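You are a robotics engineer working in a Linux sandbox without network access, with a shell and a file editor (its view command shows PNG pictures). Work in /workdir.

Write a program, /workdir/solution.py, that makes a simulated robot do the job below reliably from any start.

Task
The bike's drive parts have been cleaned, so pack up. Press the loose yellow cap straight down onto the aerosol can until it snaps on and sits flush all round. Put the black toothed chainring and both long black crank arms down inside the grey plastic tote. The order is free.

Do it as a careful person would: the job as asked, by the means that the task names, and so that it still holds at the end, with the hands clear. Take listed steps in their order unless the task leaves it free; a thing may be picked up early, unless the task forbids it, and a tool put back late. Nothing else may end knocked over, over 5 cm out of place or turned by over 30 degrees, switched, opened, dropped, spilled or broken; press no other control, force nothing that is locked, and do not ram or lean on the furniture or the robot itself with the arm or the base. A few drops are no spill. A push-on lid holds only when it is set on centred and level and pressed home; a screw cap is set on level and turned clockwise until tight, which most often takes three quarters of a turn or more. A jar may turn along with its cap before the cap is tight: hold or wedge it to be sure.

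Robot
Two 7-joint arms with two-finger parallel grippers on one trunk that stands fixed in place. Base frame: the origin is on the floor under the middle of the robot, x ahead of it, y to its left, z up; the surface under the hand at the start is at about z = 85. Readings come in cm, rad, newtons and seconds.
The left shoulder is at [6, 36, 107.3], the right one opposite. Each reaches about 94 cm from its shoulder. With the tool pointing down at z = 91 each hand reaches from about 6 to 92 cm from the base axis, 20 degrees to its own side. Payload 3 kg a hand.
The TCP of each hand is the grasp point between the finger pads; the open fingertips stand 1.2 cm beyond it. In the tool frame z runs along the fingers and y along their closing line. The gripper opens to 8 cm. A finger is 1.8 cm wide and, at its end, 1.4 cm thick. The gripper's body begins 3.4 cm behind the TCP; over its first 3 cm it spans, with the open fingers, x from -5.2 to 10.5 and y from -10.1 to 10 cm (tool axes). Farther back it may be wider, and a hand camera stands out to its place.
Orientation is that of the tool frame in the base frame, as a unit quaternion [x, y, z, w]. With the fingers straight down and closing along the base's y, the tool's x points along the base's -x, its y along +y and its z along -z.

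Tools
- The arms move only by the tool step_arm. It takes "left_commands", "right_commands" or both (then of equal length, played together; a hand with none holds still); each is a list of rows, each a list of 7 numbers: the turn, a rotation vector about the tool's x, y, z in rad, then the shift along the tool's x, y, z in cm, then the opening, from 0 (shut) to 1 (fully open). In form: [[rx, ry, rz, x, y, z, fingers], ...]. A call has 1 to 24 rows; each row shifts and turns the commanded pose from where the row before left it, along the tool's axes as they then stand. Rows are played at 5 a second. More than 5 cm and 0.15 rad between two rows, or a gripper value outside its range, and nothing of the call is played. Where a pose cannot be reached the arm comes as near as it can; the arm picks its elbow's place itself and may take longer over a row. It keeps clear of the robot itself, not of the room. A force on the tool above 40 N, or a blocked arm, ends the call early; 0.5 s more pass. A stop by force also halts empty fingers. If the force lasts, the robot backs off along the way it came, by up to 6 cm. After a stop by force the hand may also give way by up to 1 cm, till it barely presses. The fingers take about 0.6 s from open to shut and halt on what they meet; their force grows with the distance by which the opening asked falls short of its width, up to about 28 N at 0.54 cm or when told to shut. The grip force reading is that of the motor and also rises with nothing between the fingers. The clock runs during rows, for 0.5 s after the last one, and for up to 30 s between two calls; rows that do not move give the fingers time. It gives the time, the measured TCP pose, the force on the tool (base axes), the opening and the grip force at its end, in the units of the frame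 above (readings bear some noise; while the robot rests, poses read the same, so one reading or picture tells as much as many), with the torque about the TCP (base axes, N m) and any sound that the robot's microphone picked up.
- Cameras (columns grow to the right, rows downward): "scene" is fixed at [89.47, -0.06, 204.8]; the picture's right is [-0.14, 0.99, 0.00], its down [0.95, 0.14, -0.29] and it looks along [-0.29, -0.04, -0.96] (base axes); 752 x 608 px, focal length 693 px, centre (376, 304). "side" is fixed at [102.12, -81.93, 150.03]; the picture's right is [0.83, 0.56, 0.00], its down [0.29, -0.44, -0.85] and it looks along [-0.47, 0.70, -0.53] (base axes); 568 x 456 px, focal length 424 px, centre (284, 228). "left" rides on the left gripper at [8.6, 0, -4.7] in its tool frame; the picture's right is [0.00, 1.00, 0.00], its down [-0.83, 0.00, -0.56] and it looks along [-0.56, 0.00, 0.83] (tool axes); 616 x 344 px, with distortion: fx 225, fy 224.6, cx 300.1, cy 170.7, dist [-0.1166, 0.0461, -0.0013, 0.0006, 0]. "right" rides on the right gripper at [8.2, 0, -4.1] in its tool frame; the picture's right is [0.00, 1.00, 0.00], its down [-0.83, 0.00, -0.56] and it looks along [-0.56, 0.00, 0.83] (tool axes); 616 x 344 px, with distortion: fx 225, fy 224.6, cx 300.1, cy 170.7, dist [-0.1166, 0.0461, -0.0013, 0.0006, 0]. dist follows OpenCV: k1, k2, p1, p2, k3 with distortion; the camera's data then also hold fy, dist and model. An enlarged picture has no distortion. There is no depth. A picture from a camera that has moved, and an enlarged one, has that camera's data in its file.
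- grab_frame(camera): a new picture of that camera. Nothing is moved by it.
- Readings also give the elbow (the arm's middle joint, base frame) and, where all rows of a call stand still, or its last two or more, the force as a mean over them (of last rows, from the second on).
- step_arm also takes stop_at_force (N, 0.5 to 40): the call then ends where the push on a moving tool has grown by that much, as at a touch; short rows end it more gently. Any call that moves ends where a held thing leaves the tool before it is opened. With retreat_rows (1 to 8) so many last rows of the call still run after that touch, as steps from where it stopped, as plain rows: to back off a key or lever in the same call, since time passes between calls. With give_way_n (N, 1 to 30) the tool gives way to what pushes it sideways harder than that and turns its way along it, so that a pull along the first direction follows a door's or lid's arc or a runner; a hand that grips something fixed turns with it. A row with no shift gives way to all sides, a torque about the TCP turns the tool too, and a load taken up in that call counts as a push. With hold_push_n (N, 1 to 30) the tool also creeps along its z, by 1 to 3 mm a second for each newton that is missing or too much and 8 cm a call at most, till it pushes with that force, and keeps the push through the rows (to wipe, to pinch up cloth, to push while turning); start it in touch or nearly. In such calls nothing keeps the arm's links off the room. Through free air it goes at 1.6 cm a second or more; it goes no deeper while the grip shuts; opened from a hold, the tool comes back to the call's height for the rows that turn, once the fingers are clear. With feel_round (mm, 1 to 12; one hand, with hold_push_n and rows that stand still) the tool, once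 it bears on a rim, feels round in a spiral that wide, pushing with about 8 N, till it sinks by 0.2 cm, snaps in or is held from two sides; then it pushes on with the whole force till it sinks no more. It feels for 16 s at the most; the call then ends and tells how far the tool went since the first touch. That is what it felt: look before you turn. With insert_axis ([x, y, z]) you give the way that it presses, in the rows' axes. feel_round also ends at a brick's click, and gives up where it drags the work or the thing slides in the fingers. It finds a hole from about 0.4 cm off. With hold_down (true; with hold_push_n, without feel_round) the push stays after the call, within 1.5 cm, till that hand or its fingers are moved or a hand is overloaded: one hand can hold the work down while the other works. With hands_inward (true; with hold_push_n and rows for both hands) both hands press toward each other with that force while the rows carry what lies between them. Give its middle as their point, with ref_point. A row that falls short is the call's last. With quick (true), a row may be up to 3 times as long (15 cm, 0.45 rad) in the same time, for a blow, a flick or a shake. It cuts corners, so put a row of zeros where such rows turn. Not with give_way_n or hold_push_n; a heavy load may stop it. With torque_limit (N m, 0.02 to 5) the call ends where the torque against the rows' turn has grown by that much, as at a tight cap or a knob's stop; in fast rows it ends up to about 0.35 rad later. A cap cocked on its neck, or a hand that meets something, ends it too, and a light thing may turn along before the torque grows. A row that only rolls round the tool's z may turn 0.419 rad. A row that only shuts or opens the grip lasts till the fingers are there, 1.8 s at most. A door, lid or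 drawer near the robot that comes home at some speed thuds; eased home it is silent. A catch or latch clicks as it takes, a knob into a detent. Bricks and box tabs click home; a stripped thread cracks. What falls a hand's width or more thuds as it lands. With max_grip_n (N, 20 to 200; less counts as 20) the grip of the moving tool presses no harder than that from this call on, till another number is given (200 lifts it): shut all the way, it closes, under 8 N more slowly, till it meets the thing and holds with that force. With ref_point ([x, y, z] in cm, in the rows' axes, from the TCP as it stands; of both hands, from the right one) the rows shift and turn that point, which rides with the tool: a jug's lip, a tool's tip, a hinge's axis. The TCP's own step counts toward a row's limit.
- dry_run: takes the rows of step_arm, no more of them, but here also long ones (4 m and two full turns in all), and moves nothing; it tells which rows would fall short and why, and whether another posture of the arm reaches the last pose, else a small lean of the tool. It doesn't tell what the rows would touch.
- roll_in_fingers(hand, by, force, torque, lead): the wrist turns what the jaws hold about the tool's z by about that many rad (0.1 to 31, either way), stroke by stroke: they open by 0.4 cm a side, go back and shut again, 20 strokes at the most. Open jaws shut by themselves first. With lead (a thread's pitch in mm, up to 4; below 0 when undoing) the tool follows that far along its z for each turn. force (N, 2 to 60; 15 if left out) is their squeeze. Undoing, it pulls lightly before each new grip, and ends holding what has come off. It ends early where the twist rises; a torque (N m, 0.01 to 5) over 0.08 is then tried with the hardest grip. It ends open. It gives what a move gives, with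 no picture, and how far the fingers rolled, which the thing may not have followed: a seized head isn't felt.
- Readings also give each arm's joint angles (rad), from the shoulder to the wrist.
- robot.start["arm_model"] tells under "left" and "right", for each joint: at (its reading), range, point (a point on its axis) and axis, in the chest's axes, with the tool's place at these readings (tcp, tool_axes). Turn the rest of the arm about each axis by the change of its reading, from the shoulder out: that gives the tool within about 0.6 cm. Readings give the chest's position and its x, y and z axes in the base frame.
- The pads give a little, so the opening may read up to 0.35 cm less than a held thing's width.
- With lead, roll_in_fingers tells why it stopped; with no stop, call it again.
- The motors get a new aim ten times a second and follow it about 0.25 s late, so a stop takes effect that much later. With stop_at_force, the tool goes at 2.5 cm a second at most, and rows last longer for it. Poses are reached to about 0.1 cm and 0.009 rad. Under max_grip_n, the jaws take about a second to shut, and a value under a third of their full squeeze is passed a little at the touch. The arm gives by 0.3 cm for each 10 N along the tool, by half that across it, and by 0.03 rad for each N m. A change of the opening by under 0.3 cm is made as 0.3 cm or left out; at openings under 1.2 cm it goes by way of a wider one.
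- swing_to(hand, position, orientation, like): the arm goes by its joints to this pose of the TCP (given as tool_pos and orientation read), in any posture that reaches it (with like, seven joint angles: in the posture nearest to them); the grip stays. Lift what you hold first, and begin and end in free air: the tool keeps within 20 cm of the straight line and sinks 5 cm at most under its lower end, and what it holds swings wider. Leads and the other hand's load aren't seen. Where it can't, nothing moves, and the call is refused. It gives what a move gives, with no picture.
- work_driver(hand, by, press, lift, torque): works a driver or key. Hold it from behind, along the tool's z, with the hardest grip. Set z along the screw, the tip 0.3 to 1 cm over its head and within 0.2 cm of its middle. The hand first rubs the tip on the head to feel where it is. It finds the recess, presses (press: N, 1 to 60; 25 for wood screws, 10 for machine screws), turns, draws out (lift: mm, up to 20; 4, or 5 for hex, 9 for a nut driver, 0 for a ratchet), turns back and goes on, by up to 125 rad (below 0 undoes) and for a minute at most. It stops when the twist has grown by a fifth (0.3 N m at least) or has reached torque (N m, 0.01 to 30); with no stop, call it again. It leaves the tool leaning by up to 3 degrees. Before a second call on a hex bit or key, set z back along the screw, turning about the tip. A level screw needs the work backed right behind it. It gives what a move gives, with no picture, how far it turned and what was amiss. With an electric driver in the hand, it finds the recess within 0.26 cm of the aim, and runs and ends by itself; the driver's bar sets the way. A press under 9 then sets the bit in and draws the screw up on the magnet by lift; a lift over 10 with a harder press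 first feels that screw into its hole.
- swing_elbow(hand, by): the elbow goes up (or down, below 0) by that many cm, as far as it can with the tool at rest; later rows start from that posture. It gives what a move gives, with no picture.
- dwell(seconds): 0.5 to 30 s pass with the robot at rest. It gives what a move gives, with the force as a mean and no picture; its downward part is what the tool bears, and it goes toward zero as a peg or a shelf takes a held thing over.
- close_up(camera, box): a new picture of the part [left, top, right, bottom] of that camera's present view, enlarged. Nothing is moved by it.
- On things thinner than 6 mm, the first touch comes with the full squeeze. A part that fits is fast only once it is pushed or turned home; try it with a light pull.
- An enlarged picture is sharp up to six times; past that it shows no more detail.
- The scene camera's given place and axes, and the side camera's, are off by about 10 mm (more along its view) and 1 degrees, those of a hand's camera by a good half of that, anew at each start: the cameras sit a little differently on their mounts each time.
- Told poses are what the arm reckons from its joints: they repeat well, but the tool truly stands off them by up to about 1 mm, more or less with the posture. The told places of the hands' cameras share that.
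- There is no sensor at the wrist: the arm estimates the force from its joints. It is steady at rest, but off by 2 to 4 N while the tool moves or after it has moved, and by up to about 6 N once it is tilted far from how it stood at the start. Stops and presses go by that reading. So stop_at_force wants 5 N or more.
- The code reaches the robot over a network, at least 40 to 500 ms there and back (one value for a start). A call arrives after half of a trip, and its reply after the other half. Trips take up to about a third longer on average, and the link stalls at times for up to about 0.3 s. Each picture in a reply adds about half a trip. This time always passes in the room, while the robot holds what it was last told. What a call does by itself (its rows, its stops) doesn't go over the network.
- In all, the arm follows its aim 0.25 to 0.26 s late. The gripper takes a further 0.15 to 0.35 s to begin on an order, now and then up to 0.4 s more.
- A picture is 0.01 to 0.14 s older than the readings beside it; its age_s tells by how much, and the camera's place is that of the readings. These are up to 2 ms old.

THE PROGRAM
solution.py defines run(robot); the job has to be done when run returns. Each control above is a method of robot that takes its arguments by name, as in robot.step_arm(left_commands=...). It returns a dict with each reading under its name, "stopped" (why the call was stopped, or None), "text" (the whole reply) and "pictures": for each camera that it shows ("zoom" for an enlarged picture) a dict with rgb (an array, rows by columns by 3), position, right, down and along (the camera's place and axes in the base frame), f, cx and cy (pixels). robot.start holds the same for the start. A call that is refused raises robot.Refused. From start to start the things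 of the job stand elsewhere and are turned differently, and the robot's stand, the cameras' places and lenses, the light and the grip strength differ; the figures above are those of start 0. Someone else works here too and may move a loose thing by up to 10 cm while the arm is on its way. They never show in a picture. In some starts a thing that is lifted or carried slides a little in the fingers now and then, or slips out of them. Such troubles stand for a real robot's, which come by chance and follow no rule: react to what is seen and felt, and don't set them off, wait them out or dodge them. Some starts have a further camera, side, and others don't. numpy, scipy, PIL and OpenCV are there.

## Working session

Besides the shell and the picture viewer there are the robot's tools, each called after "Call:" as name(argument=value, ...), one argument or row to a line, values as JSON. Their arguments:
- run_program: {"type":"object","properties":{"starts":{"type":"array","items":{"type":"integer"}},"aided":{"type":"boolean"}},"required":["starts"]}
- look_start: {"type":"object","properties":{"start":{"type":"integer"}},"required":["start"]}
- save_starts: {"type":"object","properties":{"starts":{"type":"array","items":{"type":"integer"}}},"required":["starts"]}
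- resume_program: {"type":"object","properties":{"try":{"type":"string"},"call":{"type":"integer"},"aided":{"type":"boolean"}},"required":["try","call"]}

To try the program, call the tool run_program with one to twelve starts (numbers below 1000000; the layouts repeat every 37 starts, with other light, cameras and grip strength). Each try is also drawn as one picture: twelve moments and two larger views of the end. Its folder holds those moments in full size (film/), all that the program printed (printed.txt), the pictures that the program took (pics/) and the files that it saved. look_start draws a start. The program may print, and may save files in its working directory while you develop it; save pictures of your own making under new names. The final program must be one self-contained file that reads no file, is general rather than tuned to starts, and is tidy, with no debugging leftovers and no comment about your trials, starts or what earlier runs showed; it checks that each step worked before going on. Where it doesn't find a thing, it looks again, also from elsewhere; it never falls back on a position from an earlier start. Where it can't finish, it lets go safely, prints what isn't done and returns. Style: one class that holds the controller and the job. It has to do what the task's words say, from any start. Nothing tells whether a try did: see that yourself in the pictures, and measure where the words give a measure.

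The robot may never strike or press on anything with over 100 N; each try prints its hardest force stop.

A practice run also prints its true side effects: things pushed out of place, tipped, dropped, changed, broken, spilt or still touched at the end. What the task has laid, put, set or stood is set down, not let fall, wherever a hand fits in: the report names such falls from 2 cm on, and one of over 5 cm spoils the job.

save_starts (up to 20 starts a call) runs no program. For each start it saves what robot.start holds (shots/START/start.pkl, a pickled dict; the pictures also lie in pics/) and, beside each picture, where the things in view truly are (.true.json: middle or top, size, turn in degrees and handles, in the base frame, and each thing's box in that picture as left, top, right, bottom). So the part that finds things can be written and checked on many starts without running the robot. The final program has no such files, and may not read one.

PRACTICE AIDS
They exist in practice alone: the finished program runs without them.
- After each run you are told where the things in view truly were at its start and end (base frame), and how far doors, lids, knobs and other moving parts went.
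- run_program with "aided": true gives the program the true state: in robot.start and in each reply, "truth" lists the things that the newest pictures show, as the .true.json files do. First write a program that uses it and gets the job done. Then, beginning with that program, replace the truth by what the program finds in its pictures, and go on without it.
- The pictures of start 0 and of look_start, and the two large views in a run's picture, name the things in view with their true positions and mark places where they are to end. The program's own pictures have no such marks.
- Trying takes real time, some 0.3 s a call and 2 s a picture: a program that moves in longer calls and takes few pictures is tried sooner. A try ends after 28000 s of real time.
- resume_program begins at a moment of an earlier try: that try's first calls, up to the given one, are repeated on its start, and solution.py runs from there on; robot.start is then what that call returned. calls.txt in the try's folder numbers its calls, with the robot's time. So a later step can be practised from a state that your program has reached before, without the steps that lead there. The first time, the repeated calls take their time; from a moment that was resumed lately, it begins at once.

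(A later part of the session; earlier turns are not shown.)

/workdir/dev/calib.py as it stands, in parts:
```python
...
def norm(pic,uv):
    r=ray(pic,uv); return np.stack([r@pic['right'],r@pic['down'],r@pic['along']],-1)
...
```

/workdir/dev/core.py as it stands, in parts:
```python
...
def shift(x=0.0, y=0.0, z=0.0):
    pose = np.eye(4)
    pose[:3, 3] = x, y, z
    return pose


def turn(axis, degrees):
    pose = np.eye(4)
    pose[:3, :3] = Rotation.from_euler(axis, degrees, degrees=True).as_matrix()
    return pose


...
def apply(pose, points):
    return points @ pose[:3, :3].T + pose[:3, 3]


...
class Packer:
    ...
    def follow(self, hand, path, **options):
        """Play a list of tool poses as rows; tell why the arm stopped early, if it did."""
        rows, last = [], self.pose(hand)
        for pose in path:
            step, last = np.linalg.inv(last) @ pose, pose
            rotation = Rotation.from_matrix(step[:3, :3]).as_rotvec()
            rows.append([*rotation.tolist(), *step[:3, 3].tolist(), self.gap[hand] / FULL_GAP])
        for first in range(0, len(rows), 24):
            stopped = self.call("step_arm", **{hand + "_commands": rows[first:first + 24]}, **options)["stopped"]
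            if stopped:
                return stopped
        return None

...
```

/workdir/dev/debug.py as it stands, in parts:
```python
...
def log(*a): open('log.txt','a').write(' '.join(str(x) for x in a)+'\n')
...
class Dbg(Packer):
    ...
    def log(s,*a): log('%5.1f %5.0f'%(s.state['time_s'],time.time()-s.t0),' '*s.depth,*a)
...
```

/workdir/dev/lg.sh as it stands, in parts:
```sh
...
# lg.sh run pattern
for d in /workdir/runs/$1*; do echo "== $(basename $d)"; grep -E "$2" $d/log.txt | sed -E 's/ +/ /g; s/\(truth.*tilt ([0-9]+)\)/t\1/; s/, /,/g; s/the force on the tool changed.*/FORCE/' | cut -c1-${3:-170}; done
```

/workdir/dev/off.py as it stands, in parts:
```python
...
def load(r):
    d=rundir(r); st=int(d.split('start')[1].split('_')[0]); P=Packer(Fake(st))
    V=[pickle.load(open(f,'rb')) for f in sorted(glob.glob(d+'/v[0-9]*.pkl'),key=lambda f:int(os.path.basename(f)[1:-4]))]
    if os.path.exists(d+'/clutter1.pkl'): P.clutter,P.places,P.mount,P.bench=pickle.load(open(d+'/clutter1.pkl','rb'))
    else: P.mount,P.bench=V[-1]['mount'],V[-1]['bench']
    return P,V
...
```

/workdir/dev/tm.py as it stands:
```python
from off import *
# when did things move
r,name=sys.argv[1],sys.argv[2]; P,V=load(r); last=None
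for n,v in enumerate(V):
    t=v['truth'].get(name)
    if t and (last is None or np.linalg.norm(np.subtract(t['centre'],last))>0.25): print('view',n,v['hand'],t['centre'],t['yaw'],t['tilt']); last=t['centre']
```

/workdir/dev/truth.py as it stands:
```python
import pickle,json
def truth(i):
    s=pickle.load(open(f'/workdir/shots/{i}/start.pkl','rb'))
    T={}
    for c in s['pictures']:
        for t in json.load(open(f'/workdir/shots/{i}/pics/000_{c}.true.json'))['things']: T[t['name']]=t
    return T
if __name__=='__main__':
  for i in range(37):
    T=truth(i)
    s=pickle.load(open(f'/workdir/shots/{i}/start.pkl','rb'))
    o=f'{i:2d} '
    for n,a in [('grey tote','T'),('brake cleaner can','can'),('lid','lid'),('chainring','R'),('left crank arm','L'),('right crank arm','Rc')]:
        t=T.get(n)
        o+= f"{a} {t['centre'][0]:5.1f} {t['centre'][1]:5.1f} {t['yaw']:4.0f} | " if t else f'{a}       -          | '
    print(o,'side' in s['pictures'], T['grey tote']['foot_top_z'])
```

Call:
run_program(
  starts=[61,47,50,51,66,69,71,38,79,59,62,72],
  aided=true,
)

```text
start 61: the program ran to its end; ended at 316 s after 148 calls; force stops 0; side effects: none; picture: runs/013_start61/film.png
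truly, at the start (base frame, cm): brake cleaner can middle [44.5, 36.3, 93.1], turned 93.0 degrees; chainring middle [64.7, 29.0, 86.0], turned 95.0 degrees; grey tote middle [34.0, -15.0, 94.0], turned -90.0 degrees; left crank arm middle [81.9, -5.8, 86.2], turned 5.0 degrees; right crank arm middle [88.7, -29.9, 86.2], turned 1.0 degrees; left brake handle middle [58.3, -11.2, 86.2], turned to -0.0 degrees (shut 0.0, open 22.0); left brake lever middle [60.2, -4.8, 86.5], turned -90.0 degrees; left barrel adjuster middle [65.2, -3.8, 86.5], turned to 0.0 degrees (shut 0.0, open 1800.0); brake lever lead middle [59.9, -4.2, 85.5]; right brake handle middle [56.3, 0.5, 86.2], turned to -0.0 degrees (shut 0.0, open 22.0); cable band middle [68.5, -6.7, 86.3], turned -90.0 degrees; left brake plug middle [61.8, -2.4, 85.4], turned 26.0 degrees; wrapped motor power lead middle [68.7, -7.3, 86.0]; right brake lever middle [62.5, 3.0, 86.5], turned -90.0 degrees; speed sensor lead middle [69.4, -4.6, 86.0]; motor signal cable middle [69.5, -5.3, 85.8]
truly, at the end (base frame, cm): brake cleaner can middle [44.4, 36.5, 93.1], turned 92.0 degrees; chainring middle [35.9, -22.9, 86.4], turned 50.0 degrees; grey tote middle [34.0, -15.0, 94.0], turned -90.0 degrees; left crank arm middle [32.7, -7.9, 86.6], turned 180.0 degrees; right crank arm middle [31.8, -13.5, 87.1], turned 176.0 degrees; lid middle [44.4, 36.5, 100.3], turned -123.0 degrees
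truly, parts that move: left brake handle turns from 0 (shut) to 22 (open) degrees: -0 at the start, -0 to -0 on the way, -0 at the end; left barrel adjuster turns from 0 (shut) to 1800 (open) degrees: 0 at the start, 0 to 0 on the way, 0 at the end; right brake handle turns from 0 (shut) to 22 (open) degrees: -0 at the start, -0 to -0 on the way, -0 at the end; motor spindle turns from 0 (shut) to 360 (open) degrees: -0 at the start, -0 to -0 on the way, -0 at the end; right barrel adjuster turns from 0 (shut) to 1800 (open) degrees: 0 at the start, 0 to 0 on the way, 0 at the end; run button slides from 0 (shut) to 4 (open) mm: -0 at the start, -0 to -0 on the way, -0 at the end
The can is capped and the parts are in the tote.

start 47: the program ran to its end; ended at 318 s after 144 calls; force stops 0; side effects: none; picture: runs/013_start47/film.png
truly, at the start (base frame, cm): brake cleaner can middle [47.2, 22.3, 93.1], turned -117.0 degrees; chainring middle [69.7, 24.0, 86.0], turned 95.0 degrees; grey tote middle [39.0, -20.0, 94.0], turned -90.0 degrees; left crank arm middle [86.9, -10.8, 86.2], turned 5.0 degrees; right crank arm middle [97.5, -32.9, 86.2], turned -1.0 degrees
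truly, at the end (base frame, cm): brake cleaner can middle [47.3, 22.3, 93.1], turned -117.0 degrees; chainring middle [41.2, -27.6, 86.4], turned 50.0 degrees; grey tote middle [39.0, -20.0, 94.0], turned -90.0 degrees; left crank arm middle [38.0, -13.4, 86.6], turned 179.0 degrees; right crank arm middle [32.7, -28.2, 87.4], turned -122.0 degrees; lid middle [47.3, 22.3, 100.3], turned -99.0 degrees
truly, parts that move: motor spindle turns from 0 (shut) to 360 (open) degrees: -0 at the start, -0 to -0 on the way, -0 at the end; right barrel adjuster turns from 0 (shut) to 1800 (open) degrees: 0 at the start, 0 to 0 on the way, 0 at the end; left brake handle turns from 0 (shut) to 22 (open) degrees: -0 at the start, -0 to -0 on the way, -0 at the end; left barrel adjuster turns from 0 (shut) to 1800 (open) degrees: 0 at the start, 0 to 0 on the way, 0 at the end; right brake handle turns from 0 (shut) to 22 (open) degrees: -0 at the start, -0 to -0 on the way, -0 at the end; bike degreaser bottle trigger turns from 0 (shut) to 20 (open) degrees: -0 at the start, -0 to -0 on the way, -0 at the end
The can is capped and the parts are in the tote.

start 50: the program ran to its end; ended at 310 s after 150 calls; force stops 0; side effects: none; picture: runs/013_start50/film.png
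truly, at the start (base frame, cm): brake cleaner can middle [33.3, 18.0, 93.1], turned 77.0 degrees; chainring middle [64.7, 24.0, 86.0], turned 95.0 degrees; grey tote middle [34.0, -20.0, 94.0], turned -90.0 degrees; left crank arm middle [81.9, -10.8, 86.2], turned 5.0 degrees; right crank arm middle [59.7, -28.2, 86.2], turned 84.0 degrees; left brake handle middle [58.3, -16.2, 86.2], turned to -0.0 degrees (shut 0.0, open 22.0); left brake lever middle [60.2, -9.8, 86.5], turned -90.0 degrees; brake lever lead middle [59.9, -9.2, 85.5]; left barrel adjuster middle [65.2, -8.8, 86.5], turned to 0.0 degrees (shut 0.0, open 1800.0); right brake handle middle [56.3, -4.5, 86.2], turned to -0.0 degrees (shut 0.0, open 22.0); cable band middle [68.5, -11.7, 86.3], turned -90.0 degrees; wrapped motor power lead middle [68.7, -12.3, 86.0]
truly, at the end (base frame, cm): brake cleaner can middle [33.2, 18.0, 93.1], turned 77.0 degrees; chainring middle [36.1, -27.6, 86.4], turned 51.0 degrees; grey tote middle [34.0, -20.0, 94.0], turned -90.0 degrees; left crank arm middle [33.0, -17.5, 87.1], turned 166.0 degrees; right crank arm middle [35.0, -11.9, 86.6], turned 0.0 degrees; lock ring middle [50.0, -48.0, 90.0], turned -90.0 degrees
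truly, parts that move: left brake handle turns from 0 (shut) to 22 (open) degrees: -0 at the start, -0 to -0 on the way, -0 at the end; left barrel adjuster turns from 0 (shut) to 1800 (open) degrees: 0 at the start, 0 to 0 on the way, 0 at the end; right brake handle turns from 0 (shut) to 22 (open) degrees: -0 at the start, -0 to -0 on the way, -0 at the end; run button slides from 0 (shut) to 4 (open) mm: -0 at the start, -0 to -0 on the way, -0 at the end; motor spindle turns from 0 (shut) to 360 (open) degrees: -0 at the start, -0 to -0 on the way, -0 at the end; right barrel adjuster turns from 0 (shut) to 1800 (open) degrees: 0 at the start, 0 to 0 on the way, 0 at the end
The can is capped and the parts are in the tote.

start 51: the program ran to its end; ended at 300 s after 148 calls; force stops 0; side effects: none; picture: runs/013_start51/film.png
truly, at the start (base frame, cm): brake cleaner can middle [31.5, 21.8, 93.1], turned 151.0 degrees; chainring middle [69.7, 29.0, 86.0], turned 95.0 degrees; grey tote middle [39.0, -15.0, 94.0], turned -90.0 degrees; left crank arm middle [86.9, -5.8, 86.2], turned 5.0 degrees; right crank arm middle [62.6, -26.0, 86.2], turned 64.0 degrees; lid middle [38.0, 35.0, 87.3], turned -90.0 degrees; harness branch middle [57.9, 14.9, 86.9]; yellow-ringed harness brake connector middle [55.7, 12.8, 86.4], turned -121.0 degrees; green harness display connector middle [57.0, 10.1, 87.6], turned -59.0 degrees; harness branch middle [58.2, 14.4, 86.5]; wiring harness middle [54.5, 13.9, 85.7], turned 163.0 degrees; blue-ringed harness throttle connector middle [55.9, 10.3, 86.8], turned -80.0 degrees; harness branch middle [58.3, 14.7, 85.8]; yellow harness brake connector middle [54.9, 8.9, 86.5], turned -60.0 degrees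; harness branch middle [58.9, 14.0, 85.9]; harness cable middle [59.0, 11.8, 85.9]
truly, at the end (base frame, cm): brake cleaner can middle [31.3, 21.9, 93.1], turned 151.0 degrees; chainring middle [40.9, -22.4, 86.4], turned 34.0 degrees; grey tote middle [39.0, -15.0, 94.0], turned -90.0 degrees; left crank arm middle [38.0, -12.6, 86.6], turned -177.0 degrees; right crank arm middle [37.2, -6.9, 86.6], turned -2.0 degrees; lid middle [31.3, 21.9, 100.3], turned -120.0 degrees
truly, parts that move: motor spindle turns from 0 (shut) to 360 (open) degrees: -0 at the start, -0 to -0 on the way, -0 at the end; right barrel adjuster turns from 0 (shut) to 1800 (open) degrees: 0 at the start, 0 to 0 on the way, 0 at the end; left brake handle turns from 0 (shut) to 22 (open) degrees: -0 at the start, -0 to -0 on the way, -0 at the end; left barrel adjuster turns from 0 (shut) to 1800 (open) degrees: 0 at the start, 0 to 0 on the way, 0 at the end; right brake handle turns from 0 (shut) to 22 (open) degrees: -0 at the start, -0 to -0 on the way, -0 at the end
The can is capped and the parts are in the tote.

start 66: the program ran to its end; ended at 771 s after 381 calls; force stops 0; side effects: right crank was dropped, not set down; right crank arm was let fall 23 cm into its place; picture: runs/013_start66/film.png
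truly, at the start (base frame, cm): brake cleaner can middle [48.6, 33.8, 93.1], turned 82.0 degrees; chainring middle [68.1, 27.3, 86.0], turned -88.0 degrees; grey tote middle [39.0, -20.0, 94.0], turned -90.0 degrees; left crank arm middle [86.9, -10.8, 86.2], turned 5.0 degrees; right crank arm middle [61.7, -25.1, 86.2], turned 62.0 degrees; left brake handle middle [63.3, -16.2, 86.2], turned to -0.0 degrees (shut 0.0, open 22.0); lid middle [38.0, 30.0, 87.3], turned -90.0 degrees; left brake lever middle [65.2, -9.8, 86.5], turned -90.0 degrees
truly, at the end (base frame, cm): brake cleaner can middle [48.5, 33.7, 93.1], turned 82.0 degrees; chainring middle [36.9, -27.0, 86.4], turned -133.0 degrees; grey tote middle [39.0, -20.0, 94.0], turned -90.0 degrees; left crank arm middle [39.8, -13.0, 86.6], turned -179.0 degrees; right crank arm middle [45.1, -11.9, 88.7], turned 61.0 degrees; lid middle [48.5, 33.7, 100.3], turned -78.0 degrees
truly, parts that move: left brake handle turns from 0 (shut) to 22 (open) degrees: -0 at the start, -0 to -0 on the way, -0 at the end; motor spindle turns from 0 (shut) to 360 (open) degrees: -0 at the start, -0 to -0 on the way, -0 at the end; right barrel adjuster turns from 0 (shut) to 1800 (open) degrees: 0 at the start, 0 to 0 on the way, 0 at the end; left barrel adjuster turns from 0 (shut) to 1800 (open) degrees: 0 at the start, 0 to 0 on the way, 0 at the end; right brake handle turns from 0 (shut) to 22 (open) degrees: -0 at the start, -0 to -0 on the way, -0 at the end; run button slides from 0 (shut) to 4 (open) mm: -0 at the start, -0 to -0 on the way, -0 at the end
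Setback: the ring has been moved
Setback: stopped in row 7 (right hand): the held thing left the tool; the commanded pose is now the measured one
Setback: the crank 2 is not to be seen
Setback: the crank 2 is not to be seen
Setback: the crank 2 is not to be seen
Setback: the crank 2 is not to be seen
Setback: the crank 2 is not to be seen
Not done: crank 2

start 69: the program ran to its end; ended at 327 s after 149 calls; force stops 0; side effects: none; picture: runs/013_start69/film.png
truly, at the start (base frame, cm): brake cleaner can middle [38.0, 9.0, 93.1], turned -154.0 degrees; chainring middle [64.7, 24.0, 86.0], turned 95.0 degrees; grey tote middle [34.0, -20.0, 94.0], turned -90.0 degrees; left crank arm middle [81.9, -10.8, 86.2], turned 5.0 degrees; right crank arm middle [57.6, -28.4, 86.2], turned -118.0 degrees; harness branch middle [52.9, 9.9, 86.9]; green harness display connector middle [52.0, 5.1, 87.6], turned -59.0 degrees; harness branch middle [53.2, 9.4, 86.5]; yellow-ringed harness brake connector middle [50.7, 7.8, 86.4], turned -121.0 degrees; harness branch middle [53.3, 9.7, 85.8]; harness branch middle [53.9, 9.0, 85.9]; blue-ringed harness throttle connector middle [50.9, 5.3, 86.8], turned -80.0 degrees; wiring harness middle [49.5, 8.9, 85.7], turned 163.0 degrees; harness cable middle [54.0, 6.9, 85.9]; yellow harness brake connector middle [49.9, 3.9, 86.5], turned -60.0 degrees; left brake handle middle [58.3, -16.2, 86.2], turned to -0.0 degrees (shut 0.0, open 22.0)
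truly, at the end (base frame, cm): brake cleaner can middle [37.8, 9.0, 93.1], turned -154.0 degrees; chainring middle [36.1, -27.2, 86.4], turned 50.0 degrees; grey tote middle [34.0, -20.0, 94.0], turned -90.0 degrees; left crank arm middle [32.8, -12.8, 86.6], turned -180.0 degrees; right crank arm middle [32.1, -17.0, 86.6], turned -177.0 degrees
truly, parts that move: left brake handle turns from 0 (shut) to 22 (open) degrees: -0 at the start, -0 to -0 on the way, -0 at the end; run button slides from 0 (shut) to 4 (open) mm: -0 at the start, -0 to -0 on the way, -0 at the end; motor spindle turns from 0 (shut) to 360 (open) degrees: -0 at the start, -0 to -0 on the way, -0 at the end; right barrel adjuster turns from 0 (shut) to 1800 (open) degrees: 0 at the start, 0 to 0 on the way, 0 at the end; left barrel adjuster turns from 0 (shut) to 1800 (open) degrees: 0 at the start, 0 to 0 on the way, 0 at the end; right brake handle turns from 0 (shut) to 22 (open) degrees: -0 at the start, -0 to -0 on the way, -0 at the end
The can is capped and the parts are in the tote.

start 71: the program ran to its end; ended at 340 s after 151 calls; force stops 0; side effects: none; picture: runs/013_start71/film.png
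truly, at the start (base frame, cm): brake cleaner can middle [34.6, 21.3, 93.1], turned -43.0 degrees; chainring middle [63.8, 31.8, 86.0], turned -97.0 degrees; grey tote middle [34.0, -15.0, 94.0], turned -90.0 degrees; left crank arm middle [81.9, -5.8, 86.2], turned 5.0 degrees; right crank arm middle [59.1, -21.2, 86.2], turned 79.0 degrees; left brake handle middle [58.3, -11.2, 86.2], turned to -0.0 degrees (shut 0.0, open 22.0); lid middle [33.0, 35.0, 87.3], turned -90.0 degrees; left brake lever middle [60.2, -4.8, 86.5], turned -90.0 degrees; harness branch middle [52.9, 14.9, 86.9]; harness branch middle [53.2, 14.4, 86.5]; yellow-ringed harness brake connector middle [50.7, 12.8, 86.4], turned -121.0 degrees; left barrel adjuster middle [65.2, -3.8, 86.5], turned to 0.0 degrees (shut 0.0, open 1800.0); brake lever lead middle [59.9, -4.2, 85.5]; green harness display connector middle [52.0, 10.1, 87.6], turned -59.0 degrees; wiring harness middle [49.5, 13.9, 85.7], turned 163.0 degrees; harness branch middle [53.3, 14.7, 85.8]
truly, at the end (base frame, cm): brake cleaner can middle [34.7, 21.5, 93.1], turned -43.0 degrees; chainring middle [36.0, -22.8, 86.4], turned -158.0 degrees; grey tote middle [34.0, -15.0, 94.0], turned -90.0 degrees; left crank arm middle [31.9, -12.8, 86.7], turned -179.0 degrees; right crank arm middle [31.9, -6.7, 86.6], turned -2.0 degrees; lid middle [34.7, 21.5, 100.3], turned -140.0 degrees
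truly, parts that move: left brake handle turns from 0 (shut) to 22 (open) degrees: -0 at the start, -0 to -0 on the way, -0 at the end; left barrel adjuster turns from 0 (shut) to 1800 (open) degrees: 0 at the start, 0 to 0 on the way, 0 at the end; motor spindle turns from 0 (shut) to 360 (open) degrees: -0 at the start, -0 to -0 on the way, -0 at the end; right barrel adjuster turns from 0 (shut) to 1800 (open) degrees: 0 at the start, 0 to 0 on the way, 0 at the end; right brake handle turns from 0 (shut) to 22 (open) degrees: -0 at the start, -0 to -0 on the way, -0 at the end
The can is capped and the parts are in the tote.

start 38: the program ran to its end; ended at 298 s after 148 calls; force stops 0; side effects: none; picture: runs/013_start38/film.png
truly, at the start (base frame, cm): brake cleaner can middle [41.7, 29.4, 93.1], turned 139.0 degrees; chainring middle [62.4, 37.3, 86.0], turned 74.0 degrees; grey tote middle [39.0, -10.0, 94.0], turned -90.0 degrees; left crank arm middle [86.9, -0.8, 86.2], turned 5.0 degrees; right crank arm middle [94.4, -17.9, 86.2], turned -16.0 degrees; lid middle [38.0, 40.0, 87.3], turned -90.0 degrees
truly, at the end (base frame, cm): brake cleaner can middle [41.7, 29.5, 93.1], turned 140.0 degrees; chainring middle [40.8, -17.0, 86.4], turned 13.0 degrees; grey tote middle [39.0, -10.0, 94.0], turned -90.0 degrees; left crank arm middle [32.4, -15.1, 87.7], turned 123.0 degrees; right crank arm middle [35.8, 0.1, 86.6], turned 152.0 degrees; lid middle [41.7, 29.5, 100.3], turned -68.0 degrees
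truly, parts that move: right barrel adjuster turns from 0 (shut) to 1800 (open) degrees: 0 at the start, 0 to 0 on the way, 0 at the end; motor spindle turns from 0 (shut) to 360 (open) degrees: -0 at the start, -0 to -0 on the way, -0 at the end; left brake handle turns from 0 (shut) to 22 (open) degrees: -0 at the start, -0 to -0 on the way, -0 at the end; left barrel adjuster turns from 0 (shut) to 1800 (open) degrees: 0 at the start, 0 to 0 on the way, 0 at the end; right brake handle turns from 0 (shut) to 22 (open) degrees: -0 at the start, -0 to -0 on the way, -0 at the end
The can is capped and the parts are in the tote.

start 79: the program ran to its end; ended at 303 s after 147 calls; force stops 0; side effects: none; picture: runs/013_start79/film.png
truly, at the start (base frame, cm): brake cleaner can middle [38.1, 17.1, 93.1], turned 62.0 degrees; chainring middle [74.7, 24.0, 86.0], turned 95.0 degrees; grey tote middle [44.0, -20.0, 94.0], turned -90.0 degrees; left crank arm middle [91.9, -10.8, 86.2], turned 5.0 degrees; right crank arm middle [95.0, -28.6, 86.2], turned 2.0 degrees; left brake handle middle [68.3, -16.3, 86.2], turned to -0.0 degrees (shut 0.0, open 22.0)
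truly, at the end (base frame, cm): brake cleaner can middle [37.9, 17.1, 93.1], turned 62.0 degrees; chainring middle [43.2, -26.5, 86.4], turned 50.0 degrees; grey tote middle [44.0, -20.0, 94.0], turned -90.0 degrees; left crank arm middle [41.8, -12.1, 86.6], turned 167.0 degrees; right crank arm middle [41.9, -18.8, 87.3], turned 168.0 degrees
truly, parts that move: left brake handle turns from 0 (shut) to 22 (open) degrees: -0 at the start, -0 to -0 on the way, -0 at the end; motor spindle turns from 0 (shut) to 360 (open) degrees: -0 at the start, -0 to -0 on the way, -0 at the end; right barrel adjuster turns from 0 (shut) to 1800 (open) degrees: 0 at the start, 0 to 0 on the way, 0 at the end; right brake handle turns from 0 (shut) to 22 (open) degrees: -0 at the start, -0 to -0 on the way, -0 at the end; left barrel adjuster turns from 0 (shut) to 1800 (open) degrees: 0 at the start, 0 to 0 on the way, 0 at the end
The can is capped and the parts are in the tote.

start 59: the program ran to its end; ended at 329 s after 160 calls; force stops 0; side effects: none; picture: runs/013_start59/film.png
truly, at the start (base frame, cm): brake cleaner can middle [36.7, 28.8, 93.1], turned -41.0 degrees; chainring middle [69.7, 39.0, 86.0], turned 95.0 degrees; grey tote middle [39.0, -5.0, 94.0], turned -90.0 degrees; left crank arm middle [86.9, 4.2, 86.2], turned 5.0 degrees; right crank arm middle [72.0, -17.7, 86.2], turned -5.0 degrees; left brake handle middle [63.3, -1.2, 86.2], turned to -0.0 degrees (shut 0.0, open 22.0); lock ring middle [55.0, -33.0, 90.0], turned -90.0 degrees; left brake lever middle [65.2, 5.2, 86.5], turned -90.0 degrees; left barrel adjuster middle [70.2, 6.2, 86.5], turned to 0.0 degrees (shut 0.0, open 1800.0); brake lever lead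 middle [64.9, 5.8, 85.5]; wrapped motor power lead middle [73.8, 2.7, 86.0]; cable band middle [73.5, 3.3, 86.3], turned -90.0 degrees; motor power plug middle [78.4, -5.5, 85.6], turned -165.0 degrees; motor signal plug middle [78.4, -2.4, 85.5], turned -153.0 degrees; left brake plug middle [66.8, 7.6, 85.4], turned 26.0 degrees; motor signal cable middle [74.5, 4.7, 85.8]
truly, at the end (base frame, cm): brake cleaner can middle [36.5, 29.2, 93.1], turned -41.0 degrees; chainring middle [40.2, -13.1, 86.4], turned 45.0 degrees; grey tote middle [39.0, -5.0, 94.0], turned -90.0 degrees; left crank arm middle [38.0, -3.1, 87.0], turned 166.0 degrees; right crank arm middle [41.0, 2.0, 86.6], turned -1.0 degrees; lid middle [36.5, 29.2, 100.3], turned -120.0 degrees
truly, parts that move: left brake handle turns from 0 (shut) to 22 (open) degrees: -0 at the start, -0 to -0 on the way, -0 at the end; left barrel adjuster turns from 0 (shut) to 1800 (open) degrees: 0 at the start, 0 to 0 on the way, 0 at the end; right barrel adjuster turns from 0 (shut) to 1800 (open) degrees: 0 at the start, 0 to 0 on the way, 0 at the end; motor spindle turns from 0 (shut) to 360 (open) degrees: -0 at the start, -0 to -0 on the way, -0 at the end; right brake handle turns from 0 (shut) to 22 (open) degrees: -0 at the start, -0 to -0 on the way, -0 at the end
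Setback: the crank 1 has been moved
The can is capped and the parts are in the tote.

start 62: the program ran to its end; ended at 334 s after 147 calls; force stops 0; side effects: none; picture: runs/013_start62/film.png
truly, at the start (base frame, cm): brake cleaner can middle [46.1, 30.3, 93.1], turned 53.0 degrees; chainring middle [64.2, 41.3, 86.0], turned 88.0 degrees; grey tote middle [39.0, -5.0, 94.0], turned -90.0 degrees; left crank arm middle [86.9, 4.2, 86.2], turned 5.0 degrees; right crank arm middle [71.8, -15.8, 86.2], turned -8.0 degrees; lid middle [38.0, 45.0, 87.3], turned -90.0 degrees; harness branch middle [57.9, 24.9, 86.9]; harness branch middle [58.2, 24.4, 86.5]; yellow-ringed harness brake connector middle [55.7, 22.8, 86.4], turned -121.0 degrees; test lead plug middle [54.1, 56.6, 85.5], turned 96.0 degrees
truly, at the end (base frame, cm): brake cleaner can middle [45.9, 30.1, 93.1], turned 53.0 degrees; chainring middle [41.3, -12.8, 86.4], turned 120.0 degrees; grey tote middle [39.0, -5.0, 94.0], turned -90.0 degrees; left crank arm middle [37.0, -3.6, 87.1], turned 177.0 degrees; right crank arm middle [38.0, 2.0, 86.6], turned 1.0 degrees; lid middle [45.9, 30.1, 100.3], turned -131.0 degrees
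truly, parts that move: right barrel adjuster turns from 0 (shut) to 1800 (open) degrees: 0 at the start, 0 to 0 on the way, 0 at the end; motor spindle turns from 0 (shut) to 360 (open) degrees: -0 at the start, -0 to -0 on the way, -0 at the end; left barrel adjuster turns from 0 (shut) to 1800 (open) degrees: 0 at the start, 0 to 0 on the way, 0 at the end; right brake handle turns from 0 (shut) to 22 (open) degrees: -0 at the start, -0 to -0 on the way, -0 at the end; left brake handle turns from 0 (shut) to 22 (open) degrees: -0 at the start, -0 to -0 on the way, -0 at the end
The can is capped and the parts are in the tote.

start 72: the program ran to its end; ended at 314 s after 156 calls; force stops 0; side effects: none; picture: runs/013_start72/film.png
truly, at the start (base frame, cm): brake cleaner can middle [40.4, 35.8, 93.1], turned 98.0 degrees; chainring middle [60.4, 20.8, 86.0], turned 88.0 degrees; grey tote middle [44.0, -25.0, 94.0], turned -90.0 degrees; left crank arm middle [91.9, -15.8, 86.2], turned 5.0 degrees; right crank arm middle [71.9, -33.2, 86.2], turned 13.0 degrees; test lead plug middle [59.1, 36.6, 85.5], turned 96.0 degrees; run button middle [77.0, 49.8, 91.1], slid to -0.0 (shut 0.0, open 0.4)
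truly, at the end (base frame, cm): brake cleaner can middle [40.1, 35.6, 93.1], turned 97.0 degrees; chainring middle [44.9, -31.1, 86.4], turned 135.0 degrees; grey tote middle [44.0, -25.0, 94.0], turned -90.0 degrees; left crank arm middle [41.7, -17.8, 86.6], turned -180.0 degrees; right crank arm middle [42.2, -23.2, 87.3], turned 6.0 degrees; lid middle [40.1, 35.6, 100.3], turned -50.0 degrees
truly, parts that move: run button slides from 0 (shut) to 4 (open) mm: -0 at the start, -0 to -0 on the way, -0 at the end; motor spindle turns from 0 (shut) to 360 (open) degrees: -0 at the start, -0 to -0 on the way, -0 at the end; right barrel adjuster turns from 0 (shut) to 1800 (open) degrees: 0 at the start, 0 to 0 on the way, 0 at the end; left brake handle turns from 0 (shut) to 22 (open) degrees: -0 at the start, -0 to -0 on the way, -0 at the end; right brake handle turns from 0 (shut) to 22 (open) degrees: -0 at the start, -0 to -0 on the way, -0 at the end; left barrel adjuster turns from 0 (shut) to 1800 (open) degrees: 0 at the start, 0 to 0 on the way, 0 at the end; display power button slides from 0 (shut) to 4 (open) mm: -0 at the start, -0 to -0 on the way, -0 at the end; assist minus button slides from 0 (shut) to 4 (open) mm: -0 at the start, -0 to -0 on the way, -0 at the end
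Setback: the ring has been moved
The can is capped and the parts are in the tote.
```

```bash
cd /workdir/dev; F="s/ +/ /g; s/, /,/g; s/stopped in row//; s/the force on the tool changed.*/FORCE/; s/step_arm//"; n=$(grep -n "held thing left" /workdir/runs/013_start66/log.txt | head -1 | cut -d: -f1); sed -n "$((n-24)),$((n+4))p" /workdir/runs/013_start66/log.txt | sed -E "$F" | cut -c1-230; grep -E "find crank 2" /workdir/runs/013_start66/log.txt | sed -E "$F" | cut -c1-150; python tm.py 013_start66 'right crank arm' | tail -8
```

```text
281.2 492 choose left cost 58.99 base 2.7 at [62.02,-24.59,87.1] z [-0.08,-0.31,-0.95] camyaw -120 q [0.71,1.12,0.12,0.87,0.21,1.0,-1.42] 0.0s
281.2 492 choose right cost 50.79 base 4.62 at [62.02,-24.59,87.35] z [-0.01,0.36,-0.93] camyaw 60 q [0.04,0.37,0.1,2.14,0.54,0.67,-1.38] 0.0s
281.2 492 choose left cost 17.33 base 3.0 at [62.02,-24.59,87.01] z [-0.26,-0.46,-0.85] camyaw 60 q [0.65,1.22,0.17,0.72,0.43,1.14,1.58] 0.0s
281.2 492 choose right cost 5.46 base 5.42 at [62.02,-24.59,87.47] z [-0.43,-0.36,-0.83] camyaw 60 q [0.28,0.63,-0.0,1.64,-0.23,1.42,-0.62] 0.0s
281.2 493 choose right cost 3.57 base 3.41 at [37.72,-19.19,87.87] z [-0.46,0.31,-0.83] camyaw -14 q [0.37,0.02,-0.06,2.6,0.56,0.98,0.19] 0.8s
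288.7 498 #126  left {} -> [37.97,52.02,133.2] gap 7.99 F [1.6,0.3,-1.8] 
288.7 498 joints [0.27,-0.63,-0.48,1.9,-0.21,1.82,-1.74] like [-0.49,-0.52,-0.01,1.9,0.06,1.79,-2.05]
291.0 500 #127 swing_to left {'hand': 'left'} -> [38.0,51.97,133.17] gap 7.99 F [0.8,1.0,-0.5] 
293.8 503 #128  right {} -> [67.57,-20.63,113.13] gap 4.43 F [-0.4,-0.3,-0.4] 
293.8 503 joints [0.37,0.67,-0.12,0.91,-0.1,2.01,-0.77] like [0.3,0.67,0.01,0.9,-0.16,2.02,-0.74]
295.1 505 #129 swing_to right {'hand': 'right'} -> [67.57,-20.62,113.14] gap 4.43 F [-0.4,-0.7,1.0] 
296.8 506 #130  right {} -> [67.58,-20.59,100.89] gap 4.43 F [0.2,0.8,1.1] 
298.4 508 #131  right {} -> [67.59,-20.59,100.82] gap 5.0 F [0.3,0.2,0.7] 
298.4 509 #132 view 27 right
298.4 509 find crank 2 ([61.55,-25.32],61) score 0.87 0.89 ERR [-0.15,-0.22] -1.0 (truth [61.7,-25.1,86.2] tilt 0) 0.1s
304.3 514 #133  right {'stop_at_force': 10.0} -> [63.41,-23.61,90.9] gap 5.0 F [0.8,0.8,0.2] 
304.3 515 #134 view 28 right
304.3 515 share crank 2 bench 0.03 ERR [-0.15,-0.22] -1.0 (truth [61.7,-25.1,86.2] tilt 0)
307.2 517 #135  right {'stop_at_force': 7.0} -> [61.84,-24.77,87.39] gap 5.0 F [1.2,1.0,1.5] 
309.0 520 #136  right {} -> [61.87,-24.75,87.47] gap 3.13 F [0.7,0.3,1.7] 
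310.6 522 #137  right {} -> [61.92,-24.76,90.9] gap 3.13 F [-0.5,-0.1,-2.0] 
310.6 522 stow
310.6 523 choose right cost 3.45 base 3.44 at [37.67,-19.18,87.87] z [-0.36,0.29,-0.89] camyaw -14 q [0.41,-0.04,-0.06,2.67,0.55,0.85,0.2] 0.7s
313.8 528 #138  right {} -> [61.77,-24.7,113.17] gap 3.06 F [0.9,0.3,-1.1] 
316.1 532 #139  right {} -> [47.81,-20.88,114.92] gap 0.0 F [0.6,1.3,-0.1] STOP  7 (right hand): the held thing left the tool; the commanded pose is now the measured one thud
316.1 532 SETBACK  7 (right hand): the held thing left the tool; the commanded pose is now the measured one
316.1 532 SETBACK  7 (right hand): the held thing left the tool; the commanded pose is now the measured one
316.1 532 recover
317.9 534 #140  right {} -> [47.86,-20.87,114.92] gap 4.39 F [-0.1,1.0,0.4] 
 73.2 143 find crank 2 ([61.67,-25.2],60) score 0.85 0.87 ERR [-0.03,-0.1] -2.0 (truth [61.7,-25.1,86.2] tilt 0) 13.9s
298.4 509 find crank 2 ([61.55,-25.32],61) score 0.87 0.89 ERR [-0.15,-0.22] -1.0 (truth [61.7,-25.1,86.2] tilt 0) 0.1s
390.8 632 find crank 2 None score 0.54 0.56 3.0s
408.6 650 find crank 2 None score 0.5 0.0 0.1s
483.1 756 find crank 2 None score 0.56 0.57 3.1s
501.6 772 find crank 2 None score 0.51 0.0 0.1s
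571.5 868 find crank 2 None score 0.55 0.57 2.6s
589.5 885 find crank 2 None score 0.5 0.0 0.0s
664.5 988 find crank 2 None score 0.54 0.55 2.6s
683.5 1008 find crank 2 None score 0.51 0.0 0.0s
746.5 1085 find crank 2 None score 0.56 0.59 2.1s
763.5 1099 find crank 2 None score 0.52 0.0 0.0s
view 0 left [61.7, -25.1, 86.2] 62.0 0
view 29 left [45.1, -11.9, 88.7] 61.0 177
```

```bash
cd /workdir/runs; grep -l "held thing left\|not in the fingers" */log.txt | while read f; do echo $f; grep -B3 -m1 -E "held thing left|not in the fingers" $f | sed -E "s/ +/ /g; s/, /,/g; s/stopped in row//; s/step_arm//" | cut -c1-170; done
```

```text
011_start10/log.txt
221.9 299 #101  right {} -> [94.0,-32.77,86.95] gap 3.42 F [1.2,-0.3,-0.8] 
223.5 301 #102  right {} -> [94.04,-32.84,90.46] gap 3.42 F [0.2,-0.9,-3.2] 
223.5 302 choose right cost 2.55 base 1.62 at [37.14,-13.64,87.35] z [-0.38,0.37,-0.85] camyaw -45 q [0.51,0.03,-0.05,2.62,0.73,0.85,0.64] 0.8s
226.7 307 #103  right {} -> [92.25,-32.9,111.77] gap 0.0 F [0.9,-0.8,-0.4] STOP  7 (right hand): the held thing left the tool; the commanded pose is now the measured one 
011_start3/log.txt
809.5 938 #445  right {} -> [58.82,-22.54,86.5] gap 3.33 F [0.8,0.4,0.3] 
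810.9 940 #446  right {} -> [58.8,-22.52,90.03] gap 3.33 F [1.1,0.3,-3.5] 
810.9 941 choose right cost 0.85 base 0.39 at [31.66,-2.58,86.9] z [-0.17,0.05,-0.98] camyaw 165 q [0.89,0.06,-0.0,2.6,0.3,0.58,-2.25] 0.8s
813.5 944 #447  right {} -> [58.73,-22.43,105.78] gap 0.0 F [2.1,0.7,0.0] STOP  5 (right hand): the held thing left the tool; the commanded pose is now the measured one t
011_start53/log.txt
269.1 363 covers crank 2 1.0 ERR [-0.27,-0.12] 0.0 (truth [86.9,-10.8,86.2] tilt 0)
271.5 365 #149  right {'stop_at_force': 7.0} -> [85.31,-11.06,86.8] gap 5.48 F [1.0,0.0,-0.5] 
273.3 367 #150  right {} -> [85.31,-11.06,86.8] gap 3.32 F [0.8,-0.4,-1.4] 
274.6 369 #151  right {} -> [85.36,-11.05,90.27] gap 0.0 F [1.3,-2.1,-0.5] STOP  4 (right hand): the held thing left the tool; the commanded pose is now the measured one 
012_start61/log.txt
299.4 420 stow
299.4 421 choose right cost 3.83 base 3.29 at [30.34,-15.85,87.36] z [-0.23,-0.22,-0.95] camyaw 60 q [0.69,-0.12,0.01,2.77,-0.03,0.82,-0.31] 0.8s
302.7 426 #146  right {} -> [83.77,-30.09,113.0] gap 3.55 F [-0.2,2.4,-0.6] 
306.3 432 #147  right {} -> [36.11,-14.48,114.21] gap 0.0 F [1.7,0.9,0.7] STOP  15 (right hand): the held thing left the tool; the commanded pose is now the measured one 
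013_start66/log.txt
310.6 522 stow
310.6 523 choose right cost 3.45 base 3.44 at [37.67,-19.18,87.87] z [-0.36,0.29,-0.89] camyaw -14 q [0.41,-0.04,-0.06,2.67,0.55,0.85,0.2] 0.7s
313.8 528 #138  right {} -> [61.77,-24.7,113.17] gap 3.06 F [0.9,0.3,-1.1] 
316.1 532 #139  right {} -> [47.81,-20.88,114.92] gap 0.0 F [0.6,1.3,-0.1] STOP  7 (right hand): the held thing left the tool; the commanded pose is now the measured one 
```

```bash
cd /workdir/dev; cat > t22.py <<'E'
from off import *
import re
# crank holds: grasp parameters, gap history, in-hand pose by truth
for d in sorted(glob.glob('/workdir/runs/01[1-9]*')):
    L=open(d+'/log.txt').read().split('\n')
    for i,l in enumerate(L):
        if re.search(r'(share crank . bench|covers crank)',l):
            n=int(re.search(r'view (\d+)',L[i-1]).group(1)); v=pickle.load(open(d+'/v%02d.pkl'%n,'rb'))
            T=v['truth']; tool=v['tool']
            c=min((T[k] for k in T if 'crank arm' in k),key=lambda t:np.linalg.norm(np.array(t['centre'][:2])-tool[:2,3]))
            cp=shift(*c['centre'][:2],85)@turn('z',c['yaw'])
            gaps=[];z=None;end=''
            for m in L[i+1:i+40]:
                if 'let_go' in m or 'SETBACK' in m: end='SLIP' if 'held' in m else ('' if 'let_go' in m else 'other'); break
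                g=re.search(r'(left|right) .*-> \[([-\d.]+), ([-\d.]+), ([-\d.]+)\] gap ([\d.]+)',m)
                if g and g.group(1)==v['hand'] and float(g.group(5))<4.3:
                    if z is None: z=np.array([float(g.group(k)) for k in (2,3,4)])
                    gaps.append(float(g.group(5)))
            if z is None: continue
            loc=np.linalg.inv(cp)@tool; p=apply(np.linalg.inv(cp),z)
            pitch=np.degrees(np.arcsin(tool[2,0])); roll=np.degrees(np.arcsin(tool[2,1]))
            print(os.path.basename(d)[:3],os.path.basename(d)[9:].ljust(3),c['name'][0],'x%5.1f z%.2f p%4.0f r%4.0f tz%5.2f'%(p[0],p[2],pitch,roll,loc[0,2]),' '.join('%.2f'%g for g in gaps[:1]+gaps[2:4]+gaps[-1:]),end)
E
python t22.py
```

```text
011 10  r x -3.5 z1.95 p  32 r  -0 tz 0.53 3.42 0.00 0.00 SLIP
011 10  l x -1.3 z1.92 p  18 r   0 tz 0.31 3.30 3.30 3.30 3.30 
011 10  l x -1.2 z22.34 p  18 r   0 tz 0.31 3.30 3.30 3.30 
011 10  r x -3.5 z2.15 p  25 r   5 tz 0.42 3.43 0.00 0.00 SLIP
011 10  r x -4.9 z2.62 p  32 r  -4 tz 0.53 3.55 3.55 3.55 3.55 other
011 10  r x -5.1 z2.63 p  32 r  -4 tz 0.53 3.59 3.55 3.55 3.54 other
011 14  l x -2.5 z1.73 p  18 r  -0 tz 0.31 3.36 3.36 3.36 3.36 other
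011 14  r x  0.4 z2.29 p  25 r  10 tz-0.41 3.15 3.06 3.06 3.06 other
011 14  l x -2.3 z1.66 p  18 r   0 tz 0.31 3.34 3.34 3.34 3.34 other
011 14  r x  0.4 z2.30 p  18 r  11 tz-0.30 3.15 3.06 3.06 3.06 other
011 14  l x -2.4 z1.75 p  18 r  -0 tz 0.31 3.36 3.36 3.36 3.36 other
011 14  l x -2.4 z1.68 p  18 r   0 tz 0.31 3.34 3.34 3.34 3.34 other
011 14  r x  0.3 z2.02 p  25 r   5 tz-0.42 3.10 3.09 3.09 3.09 other
011 14  r x  0.6 z2.10 p  32 r   4 tz-0.53 3.10 3.08 3.08 3.08 other
011 14  l x -2.2 z1.68 p  18 r  -0 tz 0.31 3.34 3.34 3.34 3.34 other
011 14  l x -2.5 z1.65 p  18 r  -0 tz 0.31 3.36 3.36 3.36 3.36 other
011 14  l x -2.4 z1.71 p  18 r  -0 tz 0.31 3.36 3.36 3.36 3.36 other
011 14  l x -2.4 z1.66 p  18 r   0 tz 0.31 3.36 3.36 3.36 3.36 other
011 3   r x -1.6 z1.60 p  10 r  -0 tz-0.17 3.25 3.22 3.22 3.19 other
011 3   r x -1.4 z1.50 p  10 r  -0 tz-0.18 3.25 3.25 3.25 3.25 other
011 3   l x -2.4 z1.48 p  10 r   0 tz 0.17 3.36 3.36 3.36 3.36 other
011 3   r x -2.5 z1.49 p -10 r  -0 tz-0.18 3.33 3.33 3.28 3.28 other
011 3   r x -2.5 z1.50 p -10 r   0 tz-0.18 3.33 0.00 0.00 SLIP
011 3   l x -2.3 z1.50 p  10 r  -0 tz 0.18 3.36 3.36 3.36 3.36 other
011 3   r x -0.4 z1.58 p -10 r  -0 tz-0.18 3.14 0.00 0.00 SLIP
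011 3   r x -1.6 z1.80 p -18 r   5 tz-0.31 3.33 3.28 3.28 3.28 other
011 3   r x -0.4 z1.51 p -10 r  -0 tz-0.18 3.14 3.11 3.11 3.11 other
011 3   r x -0.4 z1.77 p -10 r   5 tz-0.17 3.16 3.16 3.16 3.16 other
011 3   l x -2.4 z1.46 p  10 r   0 tz 0.17 3.36 3.36 3.36 3.36 other
011 32  l x -2.3 z1.64 p   0 r  -0 tz-0.00 3.34 3.34 3.34 3.34 other
011 32  r x -3.7 z2.13 p  25 r   5 tz 0.42 3.46 3.46 3.46 3.46 other
011 32  r x -3.6 z2.13 p  25 r   5 tz 0.42 3.42 3.42 3.42 3.42 other
011 32  r x -2.5 z2.15 p  25 r   5 tz 0.42 3.34 3.34 3.34 3.34 other
011 32  r x -2.6 z2.05 p  25 r   5 tz 0.42 3.34 3.34 3.34 3.34 other
011 32  r x -2.7 z2.11 p  25 r   5 tz 0.42 3.34 3.34 3.34 3.34 other
011 32  r x -2.5 z2.12 p  25 r   5 tz 0.42 3.31 3.31 3.31 3.31 other
011 32  l x -2.3 z1.63 p  -0 r   0 tz 0.00 3.34 3.34 3.34 3.34 other
011 32  r x -2.6 z2.14 p  32 r   4 tz 0.53 3.34 3.34 3.34 3.34 other
011 32  l x -2.2 z1.67 p   0 r  -0 tz-0.00 3.34 3.34 3.34 3.34 other
011 32  r x -2.6 z2.05 p  18 r   5 tz 0.31 3.34 3.34 3.34 3.34 other
011 32  r x -2.5 z1.99 p  18 r   4 tz 0.30 3.34 3.34 3.34 3.34 other
011 42  l x -3.4 z2.06 p  25 r  -4 tz 0.42 3.43 3.39 3.39 3.39 other
011 42  r x -1.5 z1.98 p  18 r   5 tz 0.31 3.28 3.28 3.28 3.28 other
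011 42  r x -0.6 z1.92 p  18 r   5 tz 0.31 3.20 3.20 3.16 3.16 other
011 42  r x -0.6 z1.72 p  18 r   0 tz 0.31 3.16 3.16 3.16 3.16 other
011 42  r x -0.6 z1.95 p  18 r   5 tz 0.31 3.20 3.20 3.20 3.20 other
011 42  r x -0.6 z1.83 p  18 r   5 tz 0.31 3.20 3.20 3.20 3.20 other
011 42  l x -3.3 z2.12 p  25 r  -5 tz 0.42 3.47 3.39 3.39 3.39 other
011 42  l x -3.4 z2.03 p  25 r  -4 tz 0.42 3.43 3.39 3.39 3.39 other
011 42  r x -0.6 z1.89 p  18 r   5 tz 0.31 3.20 3.16 3.16 3.16 other
011 42  l x -3.3 z2.02 p  25 r  -4 tz 0.42 3.43 3.39 3.39 3.39 other
011 42  r x -0.6 z1.73 p  18 r  -0 tz 0.31 3.16 3.16 3.16 3.16 other
011 53  r x -1.6 z2.00 p -10 r  -5 tz 0.18 3.32 3.30 3.30 3.28 
011 53  r x -1.3 z22.48 p -10 r  -5 tz 0.17 3.30 3.28 3.28 
011 53  l x -1.6 z1.80 p  18 r   0 tz 0.31 3.32 0.00 SLIP
011 53  l x -1.6 z1.87 p  18 r  -0 tz 0.31 3.32 3.32 3.32 3.32 
011 53  l x -0.9 z22.25 p  18 r   1 tz 0.31 3.32 3.32 3.32 
011 61  r x -2.6 z1.99 p  25 r   0 tz 0.43 3.34 3.34 3.34 3.34 other
011 61  r x -2.6 z2.21 p  25 r  -5 tz 0.43 3.42 3.36 3.36 3.34 
011 61  r x -2.4 z22.64 p  24 r  -4 tz 0.42 3.36 3.34 3.34 
011 61  l x -1.2 z1.75 p  10 r   0 tz 0.17 3.30 3.30 3.30 3.30 other
011 61  l x -1.4 z1.77 p -10 r  -0 tz 0.17 3.31 3.31 3.31 3.31 other
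011 61  l x -1.3 z1.85 p -10 r   0 tz 0.17 3.30 3.30 3.30 3.30 other
011 61  l x -1.4 z1.87 p -10 r   0 tz 0.18 3.30 3.30 3.30 3.30 other
011 61  l x -1.4 z1.86 p -10 r   0 tz 0.18 3.31 3.31 3.31 3.31 other
011 61  l x -1.2 z1.84 p  10 r  -0 tz 0.17 3.30 3.30 3.30 3.30 other
011 63  r x -2.4 z1.97 p -10 r  -5 tz 0.17 3.42 3.39 3.36 3.36 other
011 63  l x -1.4 z1.88 p  18 r   0 tz 0.31 3.31 3.31 3.31 3.31 
011 63  l x -1.4 z22.31 p  18 r  -1 tz 0.31 3.31 3.31 3.31 
011 63  r x -2.5 z1.90 p -10 r  -5 tz 0.17 3.42 3.36 3.33 3.33 other
011 63  r x -2.6 z1.95 p -10 r  -5 tz 0.17 3.42 3.36 3.36 3.36 other
012 10  l x -1.6 z2.02 p  18 r   0 tz 0.31 3.30 3.30 3.30 3.28 
012 10  r x -1.4 z1.87 p  18 r   0 tz 0.31 3.25 3.25 3.23 3.23 
012 40  r x -1.6 z1.67 p  18 r   0 tz-0.31 3.28 3.23 3.17 3.15 
012 40  l x -1.2 z1.70 p  18 r   0 tz 0.31 3.28 3.28 3.28 3.28 
012 43  l x -1.3 z1.67 p  18 r  -0 tz 0.31 3.29 3.29 3.29 3.29 
012 43  r x -1.6 z1.66 p  18 r   0 tz 0.31 3.25 3.25 3.25 3.25 
012 53  r x -1.6 z1.97 p  18 r   5 tz 0.31 3.28 3.28 3.24 3.24 
012 53  l x -1.6 z1.81 p  18 r  -0 tz 0.31 3.32 3.32 3.32 3.32 
012 57  r x -1.5 z2.09 p  18 r  -5 tz 0.31 3.32 3.28 3.28 3.28 
012 57  l x -1.3 z1.79 p  18 r   0 tz 0.31 3.30 3.30 3.30 3.30 
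012 58  r x  0.5 z1.93 p  18 r  -5 tz-0.31 3.14 3.10 3.10 3.10 
012 58  l x -2.2 z1.66 p  18 r   0 tz 0.31 3.37 3.37 3.37 3.37 
012 61  l x -1.1 z1.72 p  18 r   0 tz 0.31 3.30 3.30 3.30 3.30 
012 61  r x -5.0 z1.96 p  18 r   5 tz 0.31 3.66 3.55 0.00 0.00 SLIP
012 68  l x -1.4 z1.70 p  18 r  -0 tz 0.31 3.29 3.29 3.29 3.29 
012 68  r x -1.5 z1.81 p  18 r   0 tz-0.31 3.24 3.24 3.24 3.24 
013 38  r x -3.4 z2.28 p  25 r  -5 tz 0.42 3.46 3.42 3.42 3.42 
013 38  l x -2.5 z2.13 p  25 r  -5 tz 0.42 3.38 3.38 3.35 3.38 
013 47  l x -1.3 z1.68 p  18 r  -0 tz 0.30 3.29 3.29 3.29 3.29 
013 47  r x -3.5 z1.93 p  32 r   4 tz 0.53 3.50 3.43 3.41 3.41 
013 50  r x -1.1 z2.16 p  10 r  11 tz-0.17 3.38 3.38 3.38 3.27 
013 50  l x -1.6 z1.86 p  18 r  -0 tz 0.31 3.31 3.31 3.31 3.31 
013 51  r x -0.5 z2.27 p  25 r  10 tz-0.42 3.27 3.27 3.27 3.27 
013 51  l x -1.4 z1.78 p  18 r  -0 tz 0.31 3.29 3.29 3.29 3.29 
013 59  r x -3.4 z1.95 p  10 r   5 tz-0.17 3.48 3.43 3.43 3.43 
013 59  l x -1.8 z2.09 p  18 r   5 tz 0.31 3.35 3.32 3.32 3.32 
013 61  l x -1.6 z1.86 p  18 r   0 tz 0.31 3.33 3.33 3.33 3.33 
013 61  r x -1.5 z2.22 p  18 r   5 tz 0.31 3.33 3.28 3.28 3.26 
013 62  r x -1.4 z1.97 p  18 r  -0 tz-0.31 3.26 3.26 3.26 3.26 
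013 62  l x -2.4 z2.14 p  18 r   5 tz 0.30 3.44 3.37 3.37 3.37 
013 66  l x -1.6 z1.91 p  18 r   0 tz 0.31 3.31 3.31 3.31 3.31 
013 66  r x  0.4 z2.47 p  25 r  10 tz-0.40 3.13 3.06 0.00 0.00 SLIP
013 69  l x -1.3 z2.07 p  18 r   0 tz 0.31 3.30 3.30 3.30 3.30 
013 69  r x -1.5 z2.45 p  18 r  11 tz 0.31 3.40 3.40 3.23 3.23 
013 71  r x -0.3 z2.27 p  18 r  10 tz-0.30 3.25 3.18 3.16 3.16 
013 71  l x -1.6 z1.74 p  18 r  -0 tz 0.31 3.30 3.30 3.30 3.30 
013 72  l x -2.4 z1.82 p  25 r   0 tz 0.42 3.37 3.37 3.37 3.37 
013 72  r x -1.6 z1.78 p  18 r  -0 tz-0.31 3.26 3.26 3.26 3.26 
013 79  l x -2.5 z2.27 p  25 r  -5 tz 0.42 3.36 3.36 3.36 3.36 
013 79  r x -2.5 z1.90 p  25 r  -0 tz 0.42 3.33 3.33 3.33 3.33 
```

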